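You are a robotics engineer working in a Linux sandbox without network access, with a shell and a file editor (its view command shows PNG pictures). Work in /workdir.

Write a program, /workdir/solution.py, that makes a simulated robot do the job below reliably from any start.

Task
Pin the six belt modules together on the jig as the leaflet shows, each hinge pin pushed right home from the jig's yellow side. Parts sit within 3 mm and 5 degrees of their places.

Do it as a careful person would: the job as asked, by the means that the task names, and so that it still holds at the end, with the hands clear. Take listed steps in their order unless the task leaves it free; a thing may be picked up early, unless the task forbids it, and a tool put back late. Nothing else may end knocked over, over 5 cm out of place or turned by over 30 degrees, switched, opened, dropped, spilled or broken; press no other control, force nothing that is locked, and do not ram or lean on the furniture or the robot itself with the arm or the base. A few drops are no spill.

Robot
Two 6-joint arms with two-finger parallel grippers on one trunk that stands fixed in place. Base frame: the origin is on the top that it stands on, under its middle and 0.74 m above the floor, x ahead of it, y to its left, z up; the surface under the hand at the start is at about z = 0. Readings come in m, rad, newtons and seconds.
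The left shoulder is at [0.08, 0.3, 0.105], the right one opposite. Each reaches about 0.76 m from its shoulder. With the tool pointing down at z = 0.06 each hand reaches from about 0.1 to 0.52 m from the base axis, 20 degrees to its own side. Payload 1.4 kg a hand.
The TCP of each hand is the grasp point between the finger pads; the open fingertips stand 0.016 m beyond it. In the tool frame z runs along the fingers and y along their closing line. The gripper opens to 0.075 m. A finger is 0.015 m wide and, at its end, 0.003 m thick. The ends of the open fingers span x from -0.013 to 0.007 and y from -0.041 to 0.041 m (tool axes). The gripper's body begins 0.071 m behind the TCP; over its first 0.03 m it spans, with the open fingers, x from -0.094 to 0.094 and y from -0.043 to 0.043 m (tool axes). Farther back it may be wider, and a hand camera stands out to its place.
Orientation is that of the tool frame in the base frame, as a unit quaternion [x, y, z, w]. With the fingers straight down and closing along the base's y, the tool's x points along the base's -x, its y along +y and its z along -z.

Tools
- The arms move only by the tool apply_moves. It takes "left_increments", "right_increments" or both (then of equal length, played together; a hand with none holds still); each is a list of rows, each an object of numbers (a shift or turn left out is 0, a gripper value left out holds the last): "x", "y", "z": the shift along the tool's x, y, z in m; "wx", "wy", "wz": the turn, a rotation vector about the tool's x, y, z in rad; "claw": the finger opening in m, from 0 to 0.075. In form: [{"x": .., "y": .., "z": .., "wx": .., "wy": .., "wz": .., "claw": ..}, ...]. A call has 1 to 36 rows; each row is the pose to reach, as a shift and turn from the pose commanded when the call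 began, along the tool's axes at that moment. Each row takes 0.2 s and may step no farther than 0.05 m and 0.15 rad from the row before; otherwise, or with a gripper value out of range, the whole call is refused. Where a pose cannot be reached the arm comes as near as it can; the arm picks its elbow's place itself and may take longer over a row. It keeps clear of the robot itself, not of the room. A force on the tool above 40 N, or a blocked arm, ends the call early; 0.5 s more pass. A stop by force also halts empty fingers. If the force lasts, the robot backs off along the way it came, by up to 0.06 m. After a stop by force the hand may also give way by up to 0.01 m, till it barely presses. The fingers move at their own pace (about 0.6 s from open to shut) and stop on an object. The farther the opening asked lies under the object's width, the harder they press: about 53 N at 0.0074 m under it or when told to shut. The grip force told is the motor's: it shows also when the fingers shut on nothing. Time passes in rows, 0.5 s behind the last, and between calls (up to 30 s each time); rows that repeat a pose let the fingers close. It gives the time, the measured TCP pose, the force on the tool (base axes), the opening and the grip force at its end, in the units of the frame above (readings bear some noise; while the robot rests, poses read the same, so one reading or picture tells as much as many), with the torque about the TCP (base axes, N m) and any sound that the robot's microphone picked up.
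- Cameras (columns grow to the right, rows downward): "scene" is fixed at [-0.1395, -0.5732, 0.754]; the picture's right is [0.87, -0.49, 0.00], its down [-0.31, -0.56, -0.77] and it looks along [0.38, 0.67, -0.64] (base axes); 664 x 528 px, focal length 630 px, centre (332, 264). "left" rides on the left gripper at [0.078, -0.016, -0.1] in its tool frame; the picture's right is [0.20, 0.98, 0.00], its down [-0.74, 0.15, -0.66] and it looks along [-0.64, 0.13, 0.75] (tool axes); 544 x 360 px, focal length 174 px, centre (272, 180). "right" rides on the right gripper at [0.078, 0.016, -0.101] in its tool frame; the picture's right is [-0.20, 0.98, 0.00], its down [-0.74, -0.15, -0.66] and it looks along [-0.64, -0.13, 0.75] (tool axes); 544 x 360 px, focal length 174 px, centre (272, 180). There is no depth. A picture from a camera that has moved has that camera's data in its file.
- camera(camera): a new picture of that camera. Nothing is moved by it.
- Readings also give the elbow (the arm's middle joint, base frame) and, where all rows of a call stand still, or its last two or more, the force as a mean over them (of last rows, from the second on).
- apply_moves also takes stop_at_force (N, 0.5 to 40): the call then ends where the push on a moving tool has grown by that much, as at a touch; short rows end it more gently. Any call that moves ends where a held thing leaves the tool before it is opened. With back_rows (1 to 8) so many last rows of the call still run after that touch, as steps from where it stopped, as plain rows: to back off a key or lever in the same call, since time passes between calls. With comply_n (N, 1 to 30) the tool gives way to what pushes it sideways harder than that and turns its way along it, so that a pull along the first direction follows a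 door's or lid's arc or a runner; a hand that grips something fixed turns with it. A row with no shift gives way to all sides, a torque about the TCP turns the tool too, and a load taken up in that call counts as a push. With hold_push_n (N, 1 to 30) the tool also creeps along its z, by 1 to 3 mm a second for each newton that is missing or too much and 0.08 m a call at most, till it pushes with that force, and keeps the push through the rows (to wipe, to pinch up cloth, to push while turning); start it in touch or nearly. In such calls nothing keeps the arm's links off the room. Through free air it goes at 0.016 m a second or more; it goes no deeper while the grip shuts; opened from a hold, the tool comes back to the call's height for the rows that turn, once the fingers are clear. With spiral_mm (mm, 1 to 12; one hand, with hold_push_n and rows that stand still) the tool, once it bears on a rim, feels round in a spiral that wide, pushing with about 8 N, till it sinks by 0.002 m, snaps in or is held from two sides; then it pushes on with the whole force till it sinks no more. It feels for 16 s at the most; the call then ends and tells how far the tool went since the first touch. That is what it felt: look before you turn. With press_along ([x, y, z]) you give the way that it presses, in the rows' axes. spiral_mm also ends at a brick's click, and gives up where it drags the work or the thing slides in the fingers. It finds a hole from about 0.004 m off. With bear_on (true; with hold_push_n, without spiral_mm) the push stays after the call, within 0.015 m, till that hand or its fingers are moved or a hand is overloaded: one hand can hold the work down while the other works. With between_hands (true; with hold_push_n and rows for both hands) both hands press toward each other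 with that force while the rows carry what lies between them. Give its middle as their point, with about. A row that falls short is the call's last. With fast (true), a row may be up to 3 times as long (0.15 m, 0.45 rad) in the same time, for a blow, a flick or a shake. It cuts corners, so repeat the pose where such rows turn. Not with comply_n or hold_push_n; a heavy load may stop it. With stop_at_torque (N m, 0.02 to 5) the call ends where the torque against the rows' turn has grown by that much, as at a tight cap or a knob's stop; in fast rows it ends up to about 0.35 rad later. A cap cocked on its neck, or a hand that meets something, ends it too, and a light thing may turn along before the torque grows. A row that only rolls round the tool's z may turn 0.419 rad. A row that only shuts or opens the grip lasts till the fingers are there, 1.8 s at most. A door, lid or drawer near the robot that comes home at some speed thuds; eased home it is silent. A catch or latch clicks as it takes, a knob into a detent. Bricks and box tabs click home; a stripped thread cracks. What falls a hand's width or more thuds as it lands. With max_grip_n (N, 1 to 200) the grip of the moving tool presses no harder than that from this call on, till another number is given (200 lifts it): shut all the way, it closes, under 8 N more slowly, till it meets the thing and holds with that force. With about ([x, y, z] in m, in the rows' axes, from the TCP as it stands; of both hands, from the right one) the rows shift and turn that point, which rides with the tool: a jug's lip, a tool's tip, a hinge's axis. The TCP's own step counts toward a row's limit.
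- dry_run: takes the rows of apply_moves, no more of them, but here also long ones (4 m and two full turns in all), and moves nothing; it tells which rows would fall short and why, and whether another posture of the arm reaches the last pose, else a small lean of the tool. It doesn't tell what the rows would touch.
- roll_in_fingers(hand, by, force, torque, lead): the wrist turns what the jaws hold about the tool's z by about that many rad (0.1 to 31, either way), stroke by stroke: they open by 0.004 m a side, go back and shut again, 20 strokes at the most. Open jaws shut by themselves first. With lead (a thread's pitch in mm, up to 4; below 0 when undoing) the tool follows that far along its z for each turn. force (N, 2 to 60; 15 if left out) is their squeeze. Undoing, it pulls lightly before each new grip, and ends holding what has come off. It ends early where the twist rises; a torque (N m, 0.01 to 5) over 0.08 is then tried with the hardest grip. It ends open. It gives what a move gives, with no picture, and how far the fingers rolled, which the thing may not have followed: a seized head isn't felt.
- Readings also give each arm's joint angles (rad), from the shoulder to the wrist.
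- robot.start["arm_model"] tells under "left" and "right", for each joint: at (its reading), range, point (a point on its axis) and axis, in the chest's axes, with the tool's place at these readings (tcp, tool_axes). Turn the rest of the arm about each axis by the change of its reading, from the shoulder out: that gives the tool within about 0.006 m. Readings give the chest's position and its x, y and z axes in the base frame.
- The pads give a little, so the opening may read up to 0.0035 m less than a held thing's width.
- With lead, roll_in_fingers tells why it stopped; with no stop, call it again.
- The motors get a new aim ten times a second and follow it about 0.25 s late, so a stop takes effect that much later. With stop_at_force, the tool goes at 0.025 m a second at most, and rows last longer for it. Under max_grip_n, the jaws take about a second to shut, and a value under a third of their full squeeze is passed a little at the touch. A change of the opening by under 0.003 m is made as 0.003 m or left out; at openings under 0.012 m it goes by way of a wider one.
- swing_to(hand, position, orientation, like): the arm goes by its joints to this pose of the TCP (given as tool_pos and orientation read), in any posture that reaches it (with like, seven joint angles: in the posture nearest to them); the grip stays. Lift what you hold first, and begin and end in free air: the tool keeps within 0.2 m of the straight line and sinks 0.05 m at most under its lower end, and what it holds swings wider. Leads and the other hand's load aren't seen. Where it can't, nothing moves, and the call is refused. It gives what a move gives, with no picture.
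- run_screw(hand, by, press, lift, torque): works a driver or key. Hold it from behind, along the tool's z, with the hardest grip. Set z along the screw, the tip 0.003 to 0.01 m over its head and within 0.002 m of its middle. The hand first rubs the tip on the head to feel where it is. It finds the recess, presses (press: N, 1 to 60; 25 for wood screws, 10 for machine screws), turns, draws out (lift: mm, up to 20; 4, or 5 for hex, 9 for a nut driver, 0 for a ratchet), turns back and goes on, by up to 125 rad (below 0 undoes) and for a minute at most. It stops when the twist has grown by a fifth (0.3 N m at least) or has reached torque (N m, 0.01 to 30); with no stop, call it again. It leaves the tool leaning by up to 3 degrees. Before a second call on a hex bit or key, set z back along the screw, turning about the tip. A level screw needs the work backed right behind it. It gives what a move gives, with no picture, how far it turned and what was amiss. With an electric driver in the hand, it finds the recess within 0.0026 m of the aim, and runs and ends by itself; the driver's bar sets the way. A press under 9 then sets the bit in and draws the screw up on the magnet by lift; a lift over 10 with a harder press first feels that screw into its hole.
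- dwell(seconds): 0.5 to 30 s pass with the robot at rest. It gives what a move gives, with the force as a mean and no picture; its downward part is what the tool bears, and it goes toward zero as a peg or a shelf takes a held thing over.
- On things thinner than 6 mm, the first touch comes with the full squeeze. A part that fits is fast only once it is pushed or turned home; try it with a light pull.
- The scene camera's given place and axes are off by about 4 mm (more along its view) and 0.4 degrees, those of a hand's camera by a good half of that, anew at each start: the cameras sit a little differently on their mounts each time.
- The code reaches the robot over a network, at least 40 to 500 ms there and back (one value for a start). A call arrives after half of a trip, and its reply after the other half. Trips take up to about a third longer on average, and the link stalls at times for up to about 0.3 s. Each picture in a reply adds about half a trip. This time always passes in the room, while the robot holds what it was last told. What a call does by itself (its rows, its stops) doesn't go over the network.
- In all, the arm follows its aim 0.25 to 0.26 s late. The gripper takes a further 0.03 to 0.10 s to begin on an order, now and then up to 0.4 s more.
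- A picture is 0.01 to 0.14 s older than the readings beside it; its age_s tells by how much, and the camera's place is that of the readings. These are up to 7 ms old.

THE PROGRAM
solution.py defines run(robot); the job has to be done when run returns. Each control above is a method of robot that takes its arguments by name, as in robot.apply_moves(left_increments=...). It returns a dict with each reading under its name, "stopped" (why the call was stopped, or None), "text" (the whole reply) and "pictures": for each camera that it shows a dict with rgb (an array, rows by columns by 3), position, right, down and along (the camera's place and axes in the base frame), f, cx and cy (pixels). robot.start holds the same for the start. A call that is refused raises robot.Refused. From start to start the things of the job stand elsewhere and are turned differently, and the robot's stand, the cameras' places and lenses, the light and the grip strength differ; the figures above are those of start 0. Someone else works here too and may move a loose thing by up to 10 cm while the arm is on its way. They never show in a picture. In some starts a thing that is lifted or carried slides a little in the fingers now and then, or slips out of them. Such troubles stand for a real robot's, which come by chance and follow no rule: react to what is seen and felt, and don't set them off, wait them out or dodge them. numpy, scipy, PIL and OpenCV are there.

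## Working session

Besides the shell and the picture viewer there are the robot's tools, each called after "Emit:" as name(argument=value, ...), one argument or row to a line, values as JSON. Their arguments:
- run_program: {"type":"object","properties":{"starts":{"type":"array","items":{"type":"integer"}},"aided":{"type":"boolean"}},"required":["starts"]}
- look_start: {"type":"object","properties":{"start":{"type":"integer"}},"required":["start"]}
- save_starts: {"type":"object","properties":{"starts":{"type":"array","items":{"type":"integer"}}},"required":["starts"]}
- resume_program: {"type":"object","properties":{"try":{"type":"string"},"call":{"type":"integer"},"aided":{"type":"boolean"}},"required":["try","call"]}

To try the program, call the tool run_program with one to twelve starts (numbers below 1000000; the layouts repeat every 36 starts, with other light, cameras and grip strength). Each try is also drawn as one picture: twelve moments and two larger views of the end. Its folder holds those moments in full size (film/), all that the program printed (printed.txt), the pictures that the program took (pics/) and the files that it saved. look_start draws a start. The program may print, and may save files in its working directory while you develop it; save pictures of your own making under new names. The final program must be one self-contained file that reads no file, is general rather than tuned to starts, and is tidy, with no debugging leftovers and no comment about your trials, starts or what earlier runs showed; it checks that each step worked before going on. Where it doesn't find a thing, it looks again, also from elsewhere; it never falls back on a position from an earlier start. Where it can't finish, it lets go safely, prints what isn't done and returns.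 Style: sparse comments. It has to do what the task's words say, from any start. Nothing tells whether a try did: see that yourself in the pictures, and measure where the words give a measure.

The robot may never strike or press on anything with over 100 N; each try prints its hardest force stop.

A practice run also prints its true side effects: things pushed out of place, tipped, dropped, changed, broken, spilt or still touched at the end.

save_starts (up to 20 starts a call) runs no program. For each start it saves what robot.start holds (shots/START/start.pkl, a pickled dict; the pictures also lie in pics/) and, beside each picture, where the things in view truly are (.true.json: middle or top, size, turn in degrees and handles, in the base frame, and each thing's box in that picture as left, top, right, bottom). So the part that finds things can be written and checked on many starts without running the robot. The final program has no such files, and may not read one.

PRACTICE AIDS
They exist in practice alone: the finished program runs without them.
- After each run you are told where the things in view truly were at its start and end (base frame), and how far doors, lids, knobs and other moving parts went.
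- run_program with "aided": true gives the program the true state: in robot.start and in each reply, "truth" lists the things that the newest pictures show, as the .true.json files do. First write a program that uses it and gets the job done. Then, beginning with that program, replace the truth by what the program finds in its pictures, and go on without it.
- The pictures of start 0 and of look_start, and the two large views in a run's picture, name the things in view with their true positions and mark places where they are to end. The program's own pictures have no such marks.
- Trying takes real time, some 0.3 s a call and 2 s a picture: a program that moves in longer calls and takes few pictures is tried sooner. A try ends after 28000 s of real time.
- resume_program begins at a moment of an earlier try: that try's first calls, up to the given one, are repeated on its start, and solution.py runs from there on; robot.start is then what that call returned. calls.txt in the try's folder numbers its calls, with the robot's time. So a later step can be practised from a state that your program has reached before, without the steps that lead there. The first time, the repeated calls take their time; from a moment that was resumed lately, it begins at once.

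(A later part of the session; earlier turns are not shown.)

```bash
cd /workdir && cat src/f_motion.py
```

```text
# ---------------------------------------------------------------- the arms

def chain(a, b, radius, count):
    return np.c_[np.linspace(a, b, count), np.full(count, radius)] * MM


def skin(shape, spacing):
    """Points on the edges of a shape's solids."""
    points = np.vstack([np.linspace(a, b, int(norm(b - a) / spacing) + 2)
                        for solid in shape for a, b, _, _ in Solid(solid.corners / MM, OTHER).edges])
    return points[np.unique((points / (.4 * spacing)).round(), axis=0, return_index=True)[1]]


# Balls (x, y, z, radius) that fill each link, in its own frame; the gripper's are in the tool's.
LINKS = [np.vstack([chain((0, 0, 20), (0, 0, 62), 39, 3), chain((20, -14, 105), (20, 14, 105), 38, 2)]),
         chain((0, 0, 40), (0, 0, 240), 34, 8),
         np.vstack([chain((0, 0, 0), (-50, 0, 40), 50, 3), chain((-60, 0, 75), (-60, 0, 215), 33, 6)]),
         np.vstack([chain((0, -10, 0), (0, 10, 0), 36, 2), chain((-25, 0, 40), (-55, 0, 74), 35, 2)]),
         chain((0, 0, 0), (0, 0, 50), 35, 3),
         np.vstack([chain((x, -38, -76), (x, 38, -76), 19, 5) for x in (-78, -55, -30, -7)]
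                   + [chain((-10, 0, -115), (60, -16, -120), 12, 5), chain((87, -16, -111), (87, -16, -111), 23, 1)])]
LINK_BALLS = sum(map(len, LINKS[:3]))
POST_BALLS, TURRET_BALLS = len(LINKS[0]) + len(LINKS[1]), len(LINKS[0])
TRUNK = np.vstack([chain((0, 0, 10), (0, 0, 20), 58, 2), chain((0, 0, 60), (-8, 0, 90), 40, 2),
                   chain((-14, 0, 110), (-155, 0, 560), 28, 14)])
FINGER_SKIN = skin(SHAPES["finger+"].blocks, 5 * MM)
LOAD_SKIN = {kind: skin(SHAPES[kind].blocks, 12 * MM) for kind in (WHITE, BLUE, ORANGE)}
MOUNT = pose([.078, -.016, -.101], Rotation.from_matrix(
    [[.2035, -.7386, -.6427], [.9791, .1535, .1337], [0, -.6564, .7544]]).as_matrix())

OPEN = 0.075
STIFFNESS = np.array([80, 80, 80, 10, 10, 10])                  # N m / rad
FRICTION = np.array([.003, .0055, .005, .004, .003, .004])       # rad by which a moving joint trails
BIAS = np.array([.02, .02, .02, .04, .04, .04])                 # how far the joints truly stand from their readings
PLAY = np.array([.003, .004, .004, .006, .006, .006])           # the part of that which changes with posture
SHIVER = [np.array([.6, 1, -1, 1, .8, .8]) * a * (-1) ** k for k, a in enumerate(np.linspace(.023, .005, 11))]


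class Trouble(Exception):
    """A step did not work out."""


class Arm:
    def __init__(self, world, robot, hand):
        self.world, self.robot, self.hand, self.side = world, robot, hand, SIDE[hand]
        self.bias, self.play = Unknown(world, np.zeros(6), BIAS), Unknown(world, np.zeros(6), PLAY)
        mount = np.diag([1, self.side, 1, 1]) @ MOUNT @ np.diag([self.side, 1, 1, 1])
        self.camera = Body(world, None, mount, spread(2 * MM, 2 * MM, .003, .003), self)
        self.fingers = [Body(world, kind, pose(), np.zeros(6), self) for kind in ("finger+", "finger-")]
        self.gripper = self.fingers + [Body(world, "palm", pose(), np.zeros(6), self)]
        self.links = [balls * [1, self.side, 1, 1] for balls in LINKS]
        self.read, self.cached = np.zeros(6), (None, None)
        self.note(robot.start)
        self.command = tool_pose(hand, self.read)
        world.arms.append(self)

    def note(self, reply):
        read = np.delete(np.array(reply[self.hand + "_joint angles"], float), 2)
        miss = reply[self.hand + "_tool_pos"] - tool_pose(self.hand, read)[:3, 3]
        J = jacobian(self.hand, read)[:3]
        self.latest = read + J.T @ np.linalg.solve(J @ J.T + .002 * np.eye(3), miss), reply[self.hand + "_width"]
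        self.assume(*self.latest)

    def assume(self, read, width):
        kept = np.exp(-norm(read - self.read))
        self.play.value = kept * self.play.value
        self.play.fade(kept, PLAY)
        self.read, self.width = read, width
        for finger, side in zip(self.fingers, (1, -1)):
            finger.value = pose(side * width / 2 * Y)

    @property
    def q(self):
        return self.read + self.bias.value + self.play.value

    @property
    def pose(self):
        key = self.q.tobytes()
        if key != self.cached[0]:
            self.cached = key, tool_pose(self.hand, self.q)
        return self.cached[1]

    @property
    def load(self):
        return next((b for b in self.world.bodies if b.parent is self and b not in self.gripper), None)

    def sway(self):
        H = np.zeros((6, len(self.world.cov)))
        H[:, self.bias.slot] = H[:, self.play.slot] = twist_at(self.pose[:3, 3]) @ jacobian(self.hand, self.q)
        return H

    def balls(self, q):
        frames = link_frames(self.hand, q)
        places = np.concatenate([carry(frames[..., k, :, :], balls[:, :3]) for k, balls in enumerate(self.links)], -2)
        radii = np.broadcast_to(np.vstack(self.links)[:, 3:], places.shape[:-1] + (1,))
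        return np.concatenate([places, radii], -1)

    # -- room to move

    def room(self, qs, width, load=None, ignore=(), floor=0.0, alone=False):
        """Per posture, the clearance of the bulky parts and that of the fingers and the load (kind, pose in the hand)."""
        balls, tools = self.balls(qs), tool_pose(self.hand, qs)
        moving, own = balls[:, TURRET_BALLS:], balls[:, :POST_BALLS]
        fine = [(FINGER_SKIN + width / 2 * Y) * [1, side, 1] for side in (1, -1)]
        if load:
            fine.append(carry(load[1], LOAD_SKIN[load[0]]))
        fine = carry(tools, np.vstack(fine))
        things = [(b.shape, b.pose) for b in self.world.bodies if not isinstance(b.parent, Arm) and b not in ignore]
        bulky = (nearness(things, moving[..., :3], .08) - moving[..., 3]).min(1)
        slim = np.minimum(nearness(things, fine, .03), fine[..., 2] - floor).min(1)
        other = next(arm for arm in self.world.arms if arm is not self)
        fixed = np.vstack([TRUNK, other.balls(PARKED if alone else other.q)])[None]
        tips = np.concatenate([fine[:, ::5], np.full(fine[:, ::5].shape[:2] + (1,), .002)], -1)
        for a, b in ((moving, fixed), (balls[:, LINK_BALLS + 2:], own), (tips, fixed), (tips, own)):
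            bulky = np.minimum(bulky, apart(a, b))
        return bulky, slim

    def route(self, goal, width):
        """Joint waypoints to the goal that keep clear of everything known."""
        start, load = self.q, self.load and (self.load.kind, self.load.value)
        wanted = np.minimum([[.012], [.018]], np.min(self.room(np.array([start, goal]), width, load, floor=.03), 1, keepdims=True) - MM)

        def clear(a, b):
            qs = np.linspace(a, b, int(abs(b - a).max() / .035) + 2)
            return all((self.room(part, width, load, floor=.03) >= wanted).all() for part in (qs[::5], qs))

        if clear(start, goal):
            return [goal]
        rng = np.random.default_rng(0)
        for size in np.linspace(.05, 1, 300):
            vias = [start + (goal - start) * share + size * np.array([.5, .6, .5, .4, .2, .6]) * rng.normal(size=6) - [0, .6 * size, 0, 0, 0, 0]
                    for share in np.sort(rng.random(rng.integers(1, 3)))]
            path = [start, *np.clip(vias, LOW + [.1, .1, .45, .1, .3, .1], HIGH - .1), goal]
            if all(map(clear, path, path[1:])):
                return path[1:]
        raise Trouble(f"the {self.hand} arm finds no free way")

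    # -- moving

    def send(self, qs, claw=None, **options):
        """Plays true joint postures, one a row."""
        poses = list(tool_pose(self.hand, np.array(qs) - (self.q - self.read)))
        while poses:
            rows, origin = [], inv(self.command)
            while poses and len(rows) < 36 and (not rows or norm(gap(self.command, poses[0])[3:]) < 2.6):
                last = poses.pop(0)
                step = np.r_[(origin @ last)[:3, 3], rotvec((origin @ last)[:3, :3])]
                rows.append(dict(zip(("x", "y", "z", "wx", "wy", "wz"), map(float, step))))
            if claw is not None:
                rows[0]["claw"] = float(claw)
            reply = self.robot.apply_moves(**{self.hand + "_increments": rows}, **options)
            for arm in self.world.arms:
                arm.note(reply)
            self.command = last
            if reply["stopped"] or any("out of reach" in key for key in reply):
                self.command = tool_pose(self.hand, self.read)
                raise Trouble(f"the {self.hand} arm was stopped: {reply['stopped'] or 'out of reach'}")

    def paced(self, path, speed):
        """Rows along joint waypoints that begin at the commanded posture and ease in and out."""
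        rows, start = [], self.aimed
        for a, b in zip([start, *path], path):
            poses = tool_pose(self.hand, np.linspace(a, b, 9))
            steps = np.array([gap(A, B) for A, B in zip(poses, poses[1:])])
            count = int(8 * max(norm(steps[:, :3]).max() / (.2 * speed), norm(steps[:, 3:]).max() / .1)) + 1
            if count > 3:
                shares = np.cumsum(np.r_[.3, .6, np.ones(count - 1), .6, .3])
            else:
                shares = np.arange(1., count + 1)
            rows += [a + (b - a) * share / shares[-1] for share in shares]
        return rows

    def go(self, path, speed=.15, claw=None, settle=False):
        """Follows joint waypoints. To settle is to shake off the joints' friction at the end."""
        rows = self.paced(path, speed)
        moves = np.diff([self.q, *rows], axis=0)
        rows = list(rows + FRICTION * np.tanh(moves / .002))
        rows += [path[-1] + shiver for shiver in SHIVER] + [path[-1]] if settle else rows[-1:]
        self.send(rows, claw)
        if settle:
            self.command = nudged(self.command, .35 * gap(self.command, tool_pose(self.hand, self.read)))

    @property
    def aimed(self):
        return joints_for(self.hand, self.command) + self.q - self.read

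    def inch(self, T):
        """A short move in which each joint's command leads it by what friction was seen to take."""
        start, goal = self.aimed, self.posture(T)
        way = np.sign(goal - self.q)
        end = np.where(abs(goal - self.q) < .001, start, goal + way * np.clip((start - self.q) * way, .9 * FRICTION, 4 * FRICTION))
        self.send([end, end])

    def trim(self, T, tolerance, tries=4):
        """Corrects until the tool is near enough, and gives the miss that is left."""
        for _ in range(tries):
            if (abs(gap(self.pose, T)[:3]) > tolerance).any():
                self.inch(T)
        return gap(self.pose, T)[:3]

    def grip(self, opening):
        self.send([self.q if opening else self.aimed] * 4, opening)

    def press(self, T, force):
        """Leans on something at this pose: the joints are sent as far beyond it as the force will bend them."""
        q = self.posture(T)
        bend = jacobian(self.hand, q)[:3].T @ force / STIFFNESS
        rise = np.linspace(0, 1, int(norm(force) / 1.5) + 3)[1:]
        self.send([q + share * bend for share in (*rise, 1, *rise[::-1], 0)])
        self.play.doubt(PLAY)

    def posture(self, T):
        q = joints_for(self.hand, T)
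        if slack(q - (self.q - self.read)) < 0:
            raise Trouble(f"the {self.hand} arm cannot reach that far")
        return q

    def travel(self, T, claw=None, settle=False):
        self.go(self.route(self.posture(T), max(self.width, claw or 0)), claw=claw, settle=settle)

    def slide(self, *poses, speed=.06, claw=None, settle=False):
        """Goes to poses near at hand on straight lines."""
        rows = []
        for A, B in zip((self.pose,) + poses, poses):
            count = int(norm(gap(A, B)[:3]) / .03) + 1
            rows += [self.posture(nudged(A, gap(A, B) * (k + 1) / count)) for k in range(count)]
        self.go(rows, speed, claw, settle)


def nearness(things, points, far, table=True):
    """Distance of points from the table and from things (shape, pose), exact up to far."""
    distance = points[..., 2].copy() if table else np.full(points.shape[:-1], far)
    for shape, T in things:
        local = carry(inv(T), points)
        near = ((local > shape.corners.min(0) - far) & (local < shape.corners.max(0) + far)).all(-1)
        if near.any():
            distance[near] = np.min([distance[near]] + [block.outside(local[near]) for block in shape.blocks], 0)
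    return distance


def apart(a, b):
    """The least gap between two sets of balls, per posture."""
    square = dot(a[..., :3], a[..., :3])[..., None] + dot(b[..., :3], b[..., :3])[:, None] - 2 * a[..., :3] @ b[..., :3].swapaxes(1, 2)
    return (np.sqrt(np.maximum(square, 0)) - a[..., 3:] - b[:, None, :, 3]).min((1, 2))
```

```bash
cd /workdir && cat src/g_scene.py
```

```text
# ---------------------------------------------------------------- finding things

def level(x, y, z, yaw=0.0):
    return pose([x, y, z], rot(yaw * Z))


def lookout(heading, reach=0.0):
    return np.array([heading, -.35 + reach, 1.87 - 1.6 * reach, 1.42 + .2 * reach, np.pi / 2, 0])


LYING = spread(20 * MM, .1 * MM, .001, .15)
CRADLED = np.array([1.2 * MM, .7 * MM, .3 * MM, 0, .004, .012])
PIN_SLOPE = .068
PARKED = lookout(-1.)


class Scene(World):
    def __init__(self, robot):
        super().__init__()
        self.robot, self.samples = robot, {}
        for hand in SIDE:
            Arm(self, robot, hand)
        shot = robot.start["pictures"]["scene"]
        axes = Rotation.from_matrix(np.stack([shot["right"], shot["down"], shot["along"]], 1)).as_matrix()
        self.camera = Body(self, None, pose(shot["position"], axes), spread(4 * MM, 6 * MM, .006, .006))
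        self.jig, self.rack, self.leaflet = map(self.missing, ("jig", "rack", "leaflet"))
        self.modules = [self.missing(colour) for colour in BELT]
        self.pins = [self.missing(ORANGE) for _ in HINGES]

    def missing(self, kind):
        body = Body(self, kind, pose(), np.zeros(6))
        body.present = False
        return body

    def view(self, arm=None):
        name = arm.hand if arm else "scene"
        picture = self.robot.camera(camera=name)["pictures"][name]
        samples = self.samples.setdefault(name, [])
        samples += [picture["rgb"]][:len(samples) < 4]
        return View(self, arm.camera if arm else self.camera, picture, table_colour(samples))

    def now(self):
        for arm in self.arms:
            arm.assume(*arm.latest)

    def family(self, body):
        return [body] + [b for b in self.bodies if b.parent is body]

    def fit(self, view, body, least=.62, tries=250):
        """Updates the belief from a picture if the body shows in it about where expected."""
        saved = self.save()
        score = Fit(view, self.family(body)).run(tries)
        if score < least:
            self.restore(saved)
        return score >= least

    def best(self, body, guesses, sigma, least=.5, tries=250):
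        """Fits the body from several guesses (view, pose) and keeps the best outcome."""
        saved, winner = self.save(), None
        for view, T in guesses:
            view.recall()
            body.put(T, sigma)
            score = Fit(view, self.family(body)).run(tries) * (.85 + .15 * ramp(self.shown(view, body), .1, .7))
            if score > least:
                least, winner = score, (view, self.save())
            self.restore(saved)
        if winner:
            winner[0].recall()
            self.restore(winner[1])
        return winner and winner[0]

    def confirm(self, body, views, first):
        for view in sorted(views, key=lambda view: -self.shown(view, body)):
            if view is not first and self.shown(view, body) > .4:
                self.fit(view, body, tries=800)

    def shown(self, view, body):
        """The share of a body that a picture should show."""
        view.recall()
        seen = carry(inv(view.camera.pose) @ body.pose, body.shape.points[::10])
        uv = view.pixels(seen)
        return np.mean((seen[:, 2] > .02) & view.inside(uv) & view.at(view.beyond_gripper([body]), uv))

    def blobs(self, views, colour, height, least):
        for view in views:
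            view.recall()
            for place, area, table in view.blobs(colour, height, least):
                if table > (.5 if colour == WHITE else .2) and not (self.leaflet.present and self.behind_leaflet(view, place)):
                    yield view, place, area

    def behind_leaflet(self, view, place):
        sight = place - view.camera.place
        return cast([self.leaflet], view.camera.place, unit(sight)[None])[0][0] < norm(sight)

    def nearest_blobs(self, views, colour, height, least):
        """The nearest patch of each picture, those seen largest first."""
        blobs = [max(found, key=lambda blob: -norm(blob[1] - view.camera.place))
                 for view in views for found in [list(self.blobs([view], colour, height, least))] if found]
        return sorted(blobs, key=lambda blob: norm(blob[1] - blob[0].camera.place) / blob[0].focal ** .5)

    def find_jig(self, views):
        guesses = [(view, level(place[0] + 22 * MM, place[1] + y, 0))
                   for view, place, _ in self.nearest_blobs(views, YELLOW, 12 * MM, 1200 * MM ** 2)[:4] for y in HINGES]
        first = self.best(self.jig, guesses, [12 * MM, 15 * MM, 0, 0, 0, .04], .7, 800)
        if first:
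            self.confirm(self.jig, views, first)

    def find_rack(self, views):
        for pin, cradle in zip(self.pins, CRADLES):
            pin.put(pose(cradle), CRADLED, self.rack)
        guesses = [(view, pose(place - cradle - HEAD_MIDDLE * X))
                   for view, place, _ in self.nearest_blobs(views, ORANGE, CRADLES[0, 2], 60 * MM ** 2)[:4] for cradle in CRADLES]
        first = self.best(self.rack, guesses, [6 * MM, 6 * MM, 0, 0, 0, .04], .7, 600)
        if first:
            self.confirm(self.rack, views, first)
        for pin in self.pins:
            pin.present = self.rack.present

    def find_leaflet(self, views):
        """By its foot: paper above, table in front and beyond the ends."""
        along = np.linspace(-.2, .2, 21)
        paper = [(.41 * z, y, z) for y in along for z in (.006, .014)]
        table = [(x, y, 0) for y in along for x in (-.007, -.02)]
        ends = [[(x, side * y, 0) for y in (.22, .235) for x in (-.005, .003)] for side in (1, -1)]
        sides = [[(.41 * z, side * y, z) for y in (.19, .203) for z in (.01, .03)] for side in (1, -1)]
        parts = [(paper, WHITE, 3), (table, TABLE, 3)] + [(p, TABLE, 1) for p in ends] + [(p, WHITE, 1) for p in sides]
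        centre, size = np.array([.42, self.jig.place[1], 0]), np.array([.2, .35, .6])
        for blur, cells in ((3, (41, 29, 17)), (1, (11, 21, 11))):
            grid = centre + size * np.stack(np.meshgrid(*(np.linspace(-1, 1, n) for n in cells)), -1).reshape(-1, 3)
            poses = np.tile(pose(), (len(grid), 1, 1))
            poses[:, :2, 3], poses[:, :3, :3] = grid[:, :2], Rotation.from_rotvec(grid[:, 2:] * Z).as_matrix()
            sums = np.zeros((len(parts), 2, len(grid)))
            for view in views:
                view.recall()
                free, eye = view.beyond_gripper(), inv(view.camera.pose)
                for total, (points, colour, _) in zip(sums, parts):
                    seen = carry(np.float32(eye @ poses), np.float32(points))
                    uv = view.pixels(seen)
                    weight = (seen[..., 2] > .05) * view.inside(uv) * view.at(free, uv) / np.maximum(norm(seen), .3) ** 2
                    total += (weight * view.at(view.soft(blur), uv, colour)).mean(1), weight.mean(1)
            score = np.average(np.log((sums[:, 0] + .4) / (sums[:, 1] + 1)), 0, [part[2] for part in parts])
            centre, size = grid[score.argmax()], 2.5 * size / np.array(cells) * [1, 2, 1]
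        if np.exp(score.max()) > .6:
            self.leaflet.put(level(*centre[:2], 0, centre[2]), np.zeros(6))

    def elbow_room(self, places, but=None):
        """How far places are from the nearest known thing."""
        things = [(b.shape, b.pose) for b in self.bodies if b is not but and not isinstance(b.parent, Arm)]
        return nearness(things, places, .1, table=False)

    def spare(self, place, but=None):
        return self.elbow_room(np.array([[*place[:2], 12 * MM]]), but)[0] > 8 * MM

    def find_module(self, module, views, near=None):
        """Looks for a module of this colour that isn't accounted for, the nearest first."""
        module.present = False
        blobs = [blob for blob in self.blobs(views, module.kind, 14 * MM, 450 * MM ** 2) if blob[2] < 9000 * MM ** 2]
        blobs.sort(key=lambda blob: norm(blob[1] - (blob[0].camera.place if near is None else near)) / blob[0].focal)
        for view, place, _ in blobs:
            if self.spare(place) and (near is None or norm(place - near) < .15):
                guesses = [(view, level(*place[:2], MODULE_HALF_HEIGHT, yaw)) for yaw in np.arange(6) * np.pi / 6]
                if self.best(module, guesses, LYING * [.4, .4, 1, 1, 1, 1], .63) and self.spare(module.place, module):
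                    return True
                module.present = False
        return False

    def find_pin(self, pin, views, near=None):
        """Looks for a pin that lies loose."""
        pin.present = False
        blobs = [blob for blob in self.blobs(views, ORANGE, HEAD_RADIUS, 50 * MM ** 2) if not self.explained(*blob[:2])]
        blobs.sort(key=lambda blob: norm(blob[1] - blob[0].camera.place) / blob[0].focal)
        for view, place, _ in blobs:
            guesses = [(view, pose(place, rot(yaw * Z) @ rot(PIN_SLOPE * Y)) @ pose(-HEAD_MIDDLE * X)) for yaw in np.arange(24) * np.pi / 12]
            if self.best(pin, guesses, [2 * MM, 4 * MM, .3 * MM, 0, .003, .12], .6):
                return True
        return False

    def explained(self, view, place):
        """Whether a known pin's head shows at this place in a picture."""
        view.recall()
        sight = unit(place - view.camera.place)
        heads = [carry(pin.pose, HEAD_MIDDLE * X) for pin in self.pins if pin.present]
        return any(norm(np.cross(head - view.camera.place, sight)) < 12 * MM for head in heads)

    def matches(self, view, body):
        """How well the picture bears out a part's colour where it should show; None if too little of it should."""
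        v, u = np.nonzero(cv2.erode(view.outline(body), np.ones((3, 3))) & view.beyond_gripper([body]))
        bodies = self.bodies
        _, colour, owner = cast(bodies, view.camera.place, view.rays(np.c_[u, v]))
        own = (owner == bodies.index(body)) & (colour == body.kind)
        return view.maps[body.kind][v[own], u[own]].mean() if own.sum() > 20 else None

    @property
    def lost(self):
        return [body for body in (self.jig, self.rack, *self.modules, *self.pins) if not body.present]

    def survey(self, views):
        for body, find in ((self.jig, self.find_jig), (self.rack, self.find_rack), (self.leaflet, self.find_leaflet)):
            if self.jig.present != (body is self.jig) and not body.present:
                find(views)
        for parts, find in ((self.modules, self.find_module), (self.pins, self.find_pin)):
            for part in parts:
                if not part.present and self.rack.present:
                    find(part, views)
        self.now()

    def look_around(self, headings, reach=0.0):
        views = []
        for arm in self.arms:
            arm.go(arm.route(lookout(np.clip(arm.q[0], -1, 1)), OPEN), .25, None if arm.load else OPEN)
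        for arm in self.arms:
            for heading in headings:
                arm.go(arm.route(lookout(heading, reach), OPEN), .25)
                views.append(self.view(arm))
                Fit(views[-1], arm.fingers).run()
            arm.go(arm.route(PARKED, OPEN), .25)
        self.survey(views + [self.view()])
```

```bash
cd /workdir && cat src/h_job.py
```

```text
# ---------------------------------------------------------------- ways to hold and to push

FINGERTIP = 14.5 * MM * Z
FINGER_RIM = skin(SHAPES["finger+"].solids[:1], .5 * MM)
MODULE_OPENING, PIN_OPENING = 71 * MM, 24 * MM
ABOVE = 18 * MM                     # at this height over its seat a module clears its neighbours
ENTRY = PIN_HALF - PIN_NECK         # how far a pin is from home when its tip meets the belt
SEATED = np.array([.4 * MM, .4 * MM, .1 * MM, .003, .003, .012])
HINGED = np.array([2 * MM, .5 * MM, .4 * MM, 0, .01, .015])


def degrees(first, last, step):
    return np.radians(np.arange(first, last + 1, step))


def turned(vector):
    return pose(R=rot(vector))


def holding(tip, yaw, tilt=0.0):
    """The tool's pose in a part's axes: the fingertip at a place, turned about the vertical, then about the pads' axis."""
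    return pose(tip, rot(yaw * Z) @ DOWN @ rot(tilt * Y)) @ pose(-FINGERTIP)


def raised(T, height):
    return pose(height * Z) @ T


def drawn(T, distance):
    return T @ pose(-distance * Z)


def hover(T):
    return drawn(raised(T, ABOVE), 40 * MM)


def seat(number):
    return pose([0, PEGS[number], BELT_HEIGHT])


def squared(T, axis):
    """A part's pose in the hand after the pads have centred it and pressed one of its axes into line."""
    turn = np.cross(T[:3, axis], Y * np.sign(T[1, axis]))
    return pose(T[:3, 3] * [1, 0, 1], rot(turn) @ T[:3, :3])


def pusher(yaw, half, slope, lean, roll):
    """Shut fingers behind a pin's head, by the half width and the slope of their leading side."""
    slant = max(slope - lean, 0)
    edge = pose([-PIN_HALF - 8 * MM * np.tan(slant), 0, -2 * MM], rot(-lean * Y))
    return turned(roll * X) @ edge @ holding(-half * X, yaw), 4 * slant ** 2 + .3 * (lean ** 2 + roll ** 2)


def pin_grip(yaw, tilt):
    """As far onto a pin's head as the lugs of its cradle allow; costly if little of the head is between the pads."""
    grip = holding([-30 * MM, 0, -4 * MM], yaw, tilt)
    rim = carry(grip, FINGER_RIM)
    back = max(rim[rim[:, 2] < 2.5 * MM, 0].max() - PIN_NECK, 0)
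    touched = np.clip(rim[rim[:, 2] < 0, 0] - back, -PIN_HALF, PIN_NECK)
    return pose(-back * X) @ grip, tilt ** 2 + 3 * ramp(np.ptp(touched), 10 * MM, 4 * MM) ** 2


def table_of(choices):
    return tuple(map(np.array, zip(*choices)))


MODULE_GRIPS = table_of((holding([0, 0, -2.5 * MM], yaw, tilt), 2 * tilt ** 2 + abs(np.cos(yaw)))
                        for yaw in degrees(0, 270, 90) for tilt in degrees(-48, 48, 6))
PIN_GRIPS = table_of(pin_grip(yaw, tilt) for yaw, most in ((0, 24), (np.pi, 40)) for tilt in degrees(-40, most, 8))
ROLLS = table_of((turned(roll * X), roll ** 2) for roll in degrees(-60, 60, 10))
PUSHERS = table_of(pusher(yaw, half * MM, slope, lean, roll) for lean in degrees(-30, 40, 10) for roll in degrees(-60, 60, 15)
                   for yaw, half, slope in ((0, 5.8, .73), (np.pi / 2, 2.7, .17), (np.pi, 6, 0), (-np.pi / 2, 2.7, .17)))
OUTLOOKS = table_of((turned(yaw * Z) @ pose(R=DOWN @ rot(tilt * Y)) @ pose([-.02, 0, -.12]), tilt ** 2)
                    for yaw in degrees(0, 330, 30) for tilt in degrees(-40, 40, 20))


def cheapest(costs):
    return costs.min(), np.unravel_index(costs.argmin(), costs.shape)


# ---------------------------------------------------------------- the job

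class Job:
    def __init__(self, robot):
        self.scene = Scene(robot)
        self.arms, self.jig, self.rack = self.scene.arms, self.scene.jig, self.scene.rack

    def costs(self, stations, ignore=()):
        """Per arm, how awkward it is to pass all stations (tool poses, opening); infinite if it cannot be done."""
        shape, table = stations[0][0].shape[:-2], []
        for arm in self.arms:
            qs = np.array([joints_for(arm.hand, tools.reshape(-1, 4, 4)) for tools, _ in stations])
            spare = np.minimum(slack(qs - arm.bias.value), np.nan_to_num(qs[..., 2]) - .36).min(0)
            good = spare > .025
            bulky, slim = np.ones((2, len(good)))
            for q, (_, width) in zip(qs, stations):
                if good.any():
                    bulky[good], slim[good] = np.minimum(arm.room(q[good], width, ignore=ignore, alone=True), [bulky[good], slim[good]])
                    good &= (bulky > 3 * MM) & (slim > .3 * MM)
            cost = 2 * ramp(spare, .15, 0) ** 2 + 3 * ramp(bulky, .03, 0) ** 2 + ramp(slim, 3 * MM, 0) ** 2
            table.append(np.where(good, cost, np.inf).reshape(shape))
        return np.array(table)

    def travel(self, arm, T, claw=None):
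        for other in self.arms:
            if other is not arm and norm(other.q - PARKED) > .25:
                other.go(other.route(PARKED, other.width), .25)
        arm.travel(T, claw)

    def look(self, arm, *needed):
        """Takes a picture and fits the load, the fixtures in view and the bodies that have to be seen."""
        scene = self.scene
        view = self.view = scene.view(arm)
        if arm.load:
            self.check_load(arm, view)
        for body in dict.fromkeys((self.jig, self.rack, *needed)):
            if (body in needed or scene.shown(view, body) > .3) and not scene.fit(view, body) and body in needed:
                arm.play.doubt(2 * PLAY)
                if not scene.fit(view, body, tries=1000):
                    body.present = body in (self.jig, self.rack)
                    raise Trouble("something is not where it was")
        return view

    def check_load(self, arm, view):
        """Follows a part that has slid between the pads."""
        scene, load = self.scene, arm.load
        if arm.width < 3 * MM:
            raise Trouble("a part slipped out of the fingers")
        least = .4 if load.kind == ORANGE else .55
        marks = np.array([HEAD_MIDDLE * X, PIN_NECK * X]) if load.kind == ORANGE else load.shape.corners
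        saved, before = scene.save(), view.project(carry(load.pose, marks))
        across = abs(load.value[1, :3])
        load.doubt(np.r_[4 * MM * (1 - across), .15 * across])
        found = scene.fit(view, load, least, 800)
        slid = norm(view.project(carry(load.pose, marks)) - before).mean()
        log('   load', found, round(slid, 2))
        if not found or slid < 1.2:
            scene.restore(saved)
            if not scene.fit(view, load, least, 0):
                raise Trouble("a part is not in the fingers as it was")

    def aim(self, arm, target, body, tolerance, turn=.012, point=np.zeros(3)):
        """Brings a point of the tool to where it is at a pose that depends on what is seen."""
        for _ in range(6):
            arm.slide(target(), settle=True)
            self.look(arm, body)
            miss = gap(arm.pose @ pose(point), target() @ pose(point))
            log('   miss', miss * 1e3)
            if (abs(miss[:3]) < tolerance).all() and norm(miss[3:]) < turn:
                return

    def observe(self, place):
        """A hand's picture of a place from close by."""
        tools = pose(place) @ OUTLOOKS[0]
        costs = self.costs([(tools, OPEN)]) + OUTLOOKS[1]
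        for cost, arm in zip(costs, self.arms):
            cost += .2 * np.nan_to_num(norm(joints_for(arm.hand, tools) - arm.q))
        cost, (a, k) = cheapest(costs)
        if np.isinf(cost):
            raise Trouble("no hand can look there")
        self.travel(self.arms[a], tools[k], OPEN)
        return self.look(self.arms[a])

    def on_jig(self, parts, y):
        return next((p for p in parts if p.present and p.parent is self.jig and abs(p.value[1, 3] - y) < .015), None)

    def take_hold(self, arm, part, axis, width, sigma):
        before = arm.pose
        arm.grip(0.0)
        log('   width', arm.width)
        if not width - 3.6 * MM < arm.width < width:
            part.present = False
            raise Trouble("the fingers did not close on the part")
        part.put(squared(inv(nudged(before, gap(before, arm.pose) / 2)) @ part.pose, axis), sigma, arm)

    # -- modules

    def module_costs(self, module, T, grips):
        tools = T @ grips
        return self.costs([(tools, 54 * MM), (tools, MODULE_OPENING), (hover(tools), MODULE_OPENING)], [module])

    def clearings(self, module):
        """Free places on the table among the things of the job, the nearest to the jig first."""
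        ys = [body.place[1] for body in self.scene.bodies]
        spots = np.array([(x, y, 12 * MM) for x in np.arange(.15, .42, .05) for y in np.arange(min(ys), max(ys), .05)])
        spots = spots[self.scene.elbow_room(spots, module) > .06]
        return spots[np.argsort(norm(spots - self.jig.place) - np.minimum(norm(spots - BASES[:, None]).min(0), .25))][:8]

    def plan_module(self, module, goals, regrip):
        """The best (cost, arm, grip, goal): to a seat, or else to a place on the table from which one can be reached."""
        grips, taking = MODULE_GRIPS
        if module.parent in self.arms:
            grips, taking = inv(module.value)[None], np.where([[arm is module.parent] for arm in self.arms], 0, np.inf)
        else:
            taking = taking + self.module_costs(module, module.pose, grips)
        totals = np.array([taking + self.module_costs(module, goal, grips) for goal in goals])
        if regrip and np.isfinite(taking).any():
            seating = np.min([self.module_costs(module, goal, MODULE_GRIPS[0]) for goal in goals], 0) + MODULE_GRIPS[1]
            goals = [level(*spot[:2], MODULE_HALF_HEIGHT, yaw) for spot in self.clearings(module) for yaw in degrees(0, 300, 60)]
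            totals = np.array([taking + self.module_costs(module, goal, grips)
                               + np.min(seating + self.module_costs(module, goal, MODULE_GRIPS[0])) for goal in goals])
        cost, (n, a, k) = cheapest(totals)
        return cost, module, self.arms[a], grips[k], goals[n]

    def take_module(self, arm, module, grip):
        module.doubt(spread(2 * MM, 0, 0, .02))
        self.travel(arm, hover(module.pose @ grip), MODULE_OPENING)
        self.look(arm, module)
        self.aim(arm, lambda: raised(module.pose @ grip, ABOVE), module, 3 * MM, .04)
        arm.slide(module.pose @ grip)
        if norm(arm.trim(module.pose @ grip, 1.5 * MM, 2)) > 5 * MM:
            module.present = False
            raise Trouble("the fingers met something beside a module")
        axis = abs(grip[:2, 1]).argmax()
        self.take_hold(arm, module, axis, 55.2 * MM, np.r_[1.5 * MM - 1.1 * MM * np.eye(3)[axis], .006 + .024 * np.eye(3)[axis]])
        arm.slide(raised(arm.pose, ABOVE), hover(arm.pose))
        self.look(arm)

    def release(self, arm, module, T, sigma, parent=None):
        here = arm.pose
        module.put(T, sigma, parent)
        arm.grip(68 * MM)
        arm.slide(raised(here, ABOVE), hover(here))

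    def set_down(self, arm, module, goal):
        self.travel(arm, hover(goal @ inv(module.value)))
        self.look(arm)
        arm.slide(raised(goal @ inv(module.value), ABOVE), raised(goal @ inv(module.value), -MM))
        self.release(arm, module, goal, spread(4 * MM, .1 * MM, .001, .05))

    def seat_module(self, arm, module, number, flip):
        def target(height, aside=0.0):
            return self.jig.pose @ pose([aside, 0, height]) @ seat(number) @ flip @ inv(module.value)

        self.travel(arm, hover(target(0)))
        self.look(arm, self.jig)
        for aside in np.array([0, 0, .8, -.8]) * MM:
            self.aim(arm, lambda: target(ABOVE, aside), self.jig, np.array([.45, .7, 1.2]) * MM)
            for height, allowed in ((10 * MM, 3 * MM), (-1.5 * MM, 2.5 * MM)):
                arm.slide(target(height, aside), speed=.02)
                short = -arm.trim(target(height, aside), [1, 1, allowed], 2)[2]
                log('   seat', height, gap(arm.pose, target(height)) * 1e3)
                if short > allowed:
                    break
            else:
                self.release(arm, module, seat(number), SEATED, self.jig)
                return self.check_seat(self.look(arm, self.jig), module, number)
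            arm.slide(target(ABOVE, aside))
            self.look(arm, self.jig)
        raise Trouble("a module does not go down on its peg")

    def check_seat(self, view, module, number):
        saved = self.scene.save()
        module.doubt(spread(2 * MM, 3 * MM, .08, .05))
        found = self.scene.fit(view, module, .55, 600)
        off = gap(seat(number), module.value)
        log('   seated', found, off * 1e3)
        if not found or norm(off[:3]) > 2.5 * MM or norm(off[3:]) > .09:
            module.put(module.pose, spread(MM, MM, .03, .03))
            module.present = found
            raise Trouble("a module does not sit on its peg")
        self.scene.restore(saved)

    def place_module(self, number, failures):
        goals = [self.jig.pose @ seat(number) @ turned(yaw * Z) for yaw in (0, np.pi)]
        loose = [m for m in self.scene.modules if m.kind == BELT[number] and m.present and m.parent is not self.jig]
        loose = [m for m in loose if m.parent] or loose
        stuck = failures == 2 and any(m.parent for m in loose)
        plans = [self.plan_module(m, goals, stuck) for m in loose]
        if all(plan[0] > 3 for plan in plans):
            plans += [self.plan_module(m, goals, True) for m in loose]
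        cost, *plan = min(plans, key=lambda plan: plan[0], default=(np.inf,))
        if np.isinf(cost):
            raise Trouble("no hand can bring a module to its peg")
        module, arm, grip, goal = plan
        log('MODULE', number, arm.hand, round(cost, 2), module.place * 1e3, '->', goal[:3, 3] * 1e3, grip[:3, 2] * 100)
        if module.parent is None:
            self.take_module(arm, module, grip)
        if goal[2, 3] < BELT_HEIGHT / 2:
            self.set_down(arm, module, goal)
        else:
            self.seat_module(arm, module, number, turned(np.pi * Z * (goal is goals[1])))

    # -- pins

    def hinge(self, number, out=0.0):
        """The pose of a pin in a hinge, so far short of home."""
        mouth = carry(self.on_jig(self.scene.modules, PEGS[number]).value, [-BELT_HALF_WIDTH, HINGES[0] - PEGS[0], 0])
        return self.jig.pose @ pose(mouth - (PIN_NECK + out) * X)

    def out(self, pin, number):
        return -carry(inv(self.hinge(number)), pin.place)[0]

    def plan_pin(self, number):
        """The best (pin, arm, grip, roll in the hinge, how far from home to let go)."""
        pins = [p for p in self.scene.pins if p.present and p.parent is not self.jig]
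        held = [p for p in pins if p.parent in self.arms]
        if held:
            pins, grips = held, inv(held[0].value)[None]
            taking = np.where([arm is held[0].parent for arm in self.arms], 0, np.inf).reshape(1, 2, 1, 1)
            upright = turned(-np.arctan2(grips[0, 2, 1], grips[0, 1, 1] + 1e-9) % np.pi * X)
            grips = (upright if (upright @ grips)[0, 2, 2] < 0 else turned(np.pi * X) @ upright) @ grips
        else:
            grips = PIN_GRIPS[0]
            tools = ROLLS[0][::2, None] @ grips
            taking = np.array([self.costs([(T, PIN_OPENING), (T, 12 * MM), (drawn(T, 50 * MM), PIN_OPENING)], [p])
                               + 2 * ROLLS[1][::2, None] + PIN_GRIPS[1] for p in pins for T in [p.pose @ tools]])
        if not pins:
            raise Trouble("no pin is to be seen")
        tools = ROLLS[0][:, None] @ grips
        front = self.hinge(number, ENTRY + 5 * MM) @ tools
        feeding = self.costs([(front, 12 * MM), (raised(front, ABOVE), 12 * MM)], held) + .5 * ROLLS[1][:, None]
        depths = np.array([22, 28, 34]) * MM
        feeding = np.array([np.maximum(feeding, self.costs([(end, 18 * MM), (drawn(end, 14 * MM), 18 * MM)], held)) + 15 * out
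                            for out in depths for end in [self.hinge(number, out) @ tools]])
        cost, (a, k) = cheapest(taking.min((0, 2)) + feeding.min((0, 2)))
        if np.isinf(cost):
            raise Trouble("no hand can bring a pin to this hinge")
        (p, r), (d, s) = cheapest(taking[:, a, :, k])[1], cheapest(feeding[:, a, :, k])[1]
        log('PIN', number, self.arms[a].hand, round(cost, 2), 'pin', pins[p].place * 1e3, 'grip', k, 'rolls', r * 20 - 60, s * 10 - 60, depths[d])
        return pins[p], self.arms[a], ROLLS[0][2 * r] @ grips[k], tools[s, k], depths[d]

    def take_pin(self, arm, pin, grip):
        def look():
            self.look(arm, pin.parent or pin)
            if (self.scene.matches(self.view, pin) or 1) < .5:
                pin.present = False
                raise Trouble("a pin is not where it was")

        self.travel(arm, drawn(pin.pose @ grip, 50 * MM), PIN_OPENING)
        look()
        self.aim(arm, lambda: drawn(pin.pose @ grip, 15 * MM), pin.parent or pin, 1.5 * MM, .02)
        arm.slide(pin.pose @ grip, speed=.03)
        arm.trim(pin.pose @ grip, .8 * MM)
        look()
        log('   at pin', gap(arm.pose, pin.pose @ grip) * 1e3)
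        self.take_hold(arm, pin, 1 + (abs(grip[2, 1]) > abs(grip[1, 1])), 12 * MM, np.zeros(6))

    def lift_pin(self, arm, pin):
        try:
            arm.slide(raised(arm.pose, ABOVE), hover(arm.pose))
        except Trouble:
            self.lose(pin)
            raise
        self.look(arm)

    def feed_pin(self, arm, pin, number, tool, depth):
        """Tool is the planned pose in the pin's axes; only its roll is kept."""
        def target(out, aside=np.zeros(3)):
            across = np.cross(inv(pin.value)[:3, 1] * [0, 1, 1], tool[:3, 1])[0], inv(pin.value)[1:3, 1] @ tool[1:3, 1]
            return pose(aside) @ self.hinge(number, out) @ turned(np.arctan2(*across) * X) @ inv(pin.value)

        def tip_miss(out):
            return gap(pin.pose @ pose(PIN_HALF * X), self.hinge(number, out) @ pose(PIN_HALF * X))[:3]

        self.travel(arm, raised(target(ENTRY + 5 * MM), ABOVE))
        self.look(arm, self.jig)
        for aside in np.array([(0, 0, 0), (0, 0, 0), (0, 0, 1.8), (0, 0, -1.8), (0, 1.6, 0), (0, -1.6, 0)]) * MM:
            self.aim(arm, lambda: target(ENTRY + 5 * MM, aside), self.jig, np.array([1.5, .7, .7]) * MM, .015, carry(pin.value, PIN_HALF * X))
            for out in np.linspace(ENTRY + MM, depth, round((ENTRY - depth) / (4 * MM)) + 1):
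                arm.inch(target(out, aside))
                log('   fed', round(out * 1e3), tip_miss(out) * 1e3)
                if tip_miss(out)[0] > 4 * MM:
                    break
            self.look(arm, self.jig)
            log('   fed to', self.out(pin, number) * 1e3)
            if self.out(pin, number) < 40 * MM:
                here, out = arm.pose, self.out(pin, number)
                pin.put(inv(self.jig.pose) @ self.hinge(number, out), HINGED, self.jig)
                arm.grip(19 * MM)
                arm.slide(drawn(here, 14 * MM), raised(drawn(here, 14 * MM), 20 * MM))
                return self.check_pin(self.look(arm, self.jig), pin, number)
            arm.slide(target(ENTRY + 5 * MM, aside), speed=.03)
        raise Trouble("a pin does not find its hole")

    def check_pin(self, view, pin, number):
        """Measures how far a pin stands out of its hinge."""
        pin.doubt([3 * MM, 0, 0, 0, 0, 0])
        self.scene.fit(view, pin, .3, 400)
        match = self.scene.matches(view, pin)
        log('   pin out', self.out(pin, number) * 1e3, match, gap(self.hinge(number, self.out(pin, number)), pin.pose) * 1e3)
        if match is not None and match < .5:
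            pin.present = False
            raise Trouble("a pin is not in its hinge")

    def push_pin(self, pin, number, failures):
        start = self.out(pin, number) + 5 * MM
        home, behind = (self.hinge(number, out) @ PUSHERS[0] for out in (0, start))
        costs = self.costs([(home, 0), (behind, 0), (raised(behind, ABOVE), 0)], [pin]) + PUSHERS[1]
        for cost, arm in zip(costs, self.arms):
            cost += .05 * np.nan_to_num(norm(joints_for(arm.hand, behind) - arm.q))
        cost, (a, k) = cheapest(costs)
        if np.isinf(cost):
            raise Trouble("no hand can get behind a pin")
        arm, tool = self.arms[a], PUSHERS[0][k]
        log('PUSH', number, arm.hand, round(cost, 2), 'lean', k // 36 * 10 - 30, 'roll', k // 4 % 9 * 15 - 60, 'yaw', k % 4 * 90)
        self.travel(arm, raised(behind[k], ABOVE), 0.0)
        self.look(arm, self.jig)
        self.aim(arm, lambda: self.hinge(number, start) @ tool, self.jig, 1.2 * MM, .03)
        for out in np.linspace(start, 0, int(start / (4 * MM)) + 2)[1:]:
            arm.inch(self.hinge(number, out) @ tool)
        log('   pushed', gap(arm.pose, self.hinge(number) @ tool) * 1e3)
        arm.press(arm.pose, min(8 + 6 * failures, 25) * self.jig.pose[:3, 0])
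        out = max(carry(inv(self.hinge(number)), (arm.pose @ inv(tool))[:3, 3])[0] * -1, 0)
        pin.put(inv(self.jig.pose) @ self.hinge(number, out), HINGED, self.jig)
        back = self.hinge(number, out + 5 * MM) @ tool
        arm.slide(back, raised(back, ABOVE), raised(back, 2 * ABOVE))
        arm.grip(45 * MM)
        self.check_pin(self.look(arm, self.jig), pin, number)
        if self.out(pin, number) > HOME:
            raise Trouble("a pin does not go home")

    def pin_hinge(self, number, failures):
        pin = self.on_jig(self.scene.pins, HINGES[number])
        if pin is None:
            pin, arm, grip, tool, depth = self.plan_pin(number)
            if pin.parent is not arm:
                self.take_pin(arm, pin, grip)
                across = abs(pin.value[1, :3])
                pin.forget(np.r_[.8 * MM - .6 * MM * across, [0, 1, 1] * (.004 + .006 * across)])
                self.lift_pin(arm, pin)
            self.feed_pin(arm, pin, number, tool, depth)
        self.push_pin(pin, number, failures)

    # -- the whole

    def todo(self):
        """The open steps, in the leaflet's order."""
        steps = [(f"module {n + 1} is not on the jig", self.place_module, n)
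                 for n, y in enumerate(PEGS) if not self.on_jig(self.scene.modules, y)]
        unfinished = bool(steps)
        for n in np.argsort([norm(carry(self.jig.pose, y * Y) - BASES).min() for y in HINGES]):
            pin = self.on_jig(self.scene.pins, HINGES[n])
            if unfinished or pin is None or self.out(pin, n) > HOME:
                steps.append((f"pin {n + 1} is not home", None if unfinished else self.pin_hinge, n))
        return steps

    def back_off(self, arm):
        """Takes a hand out of the work; what will not come along is let go."""
        for _ in range(3):
            if arm.pose[2, 3] > .085:
                return
            try:
                if not arm.load and arm.width > 3 * MM:
                    arm.grip(min(arm.width + 9 * MM, OPEN))
                arm.slide(drawn(arm.pose, 10 * MM), raised(drawn(arm.pose, 10 * MM), .09 - arm.pose[2, 3]))
            except Trouble:
                self.lose(arm.load)

    def lose(self, part):
        if part:
            part.put(part.pose, np.zeros(6))
            part.present = False

    def recover(self):
        for arm in self.arms:
            if arm.width < 3 * MM:
                self.lose(arm.load)
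            self.back_off(arm)
        self.search()

    def search(self):
        """Looks for whatever has gone astray: first where it last was, then all around."""
        scene = self.scene
        for part in scene.lost:
            if part.kind in LOAD_SKIN and part.place.any() and not part.present:
                with contextlib.suppress(Trouble):
                    scene.survey([self.observe(part.place * [1, 1, 0])])
        for headings, reach in (((1.25, .5, -.25, -1.), 0.0), ((1.6, .9, .1, -.6, -1.4), .3)):
            if scene.lost:
                scene.look_around(headings, reach)

    def start(self):
        for arm in self.arms:
            arm.go([arm.q - [0, .15, 0, 0, 0, 0], lookout(arm.q[0])])
        self.search()
        if not (self.jig.present and self.rack.present):
            raise Trouble("the jig or the pin rack is not to be seen")

    def work(self):
        self.start()
        attempts, failures = collections.Counter(), collections.Counter()
        while steps := [step for step in self.todo() if step[1] and attempts[step[0]] < 7]:
            name, step, number = steps[0]
            checkpoint(self, name)
            attempts[name] += 1
            try:
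                step(number, failures[name])
            except Trouble as why:
                log('TROUBLE', name, why)
                failures[name] += 1
                with contextlib.suppress(Trouble):
                    self.recover()
        for arm in self.arms:
            arm.go(arm.route(PARKED, arm.width), .25)


HOME = 1.5 * MM
BASES = np.array([OFFSETS[0], OFFSETS[0] * [1, -1, 1]])
```

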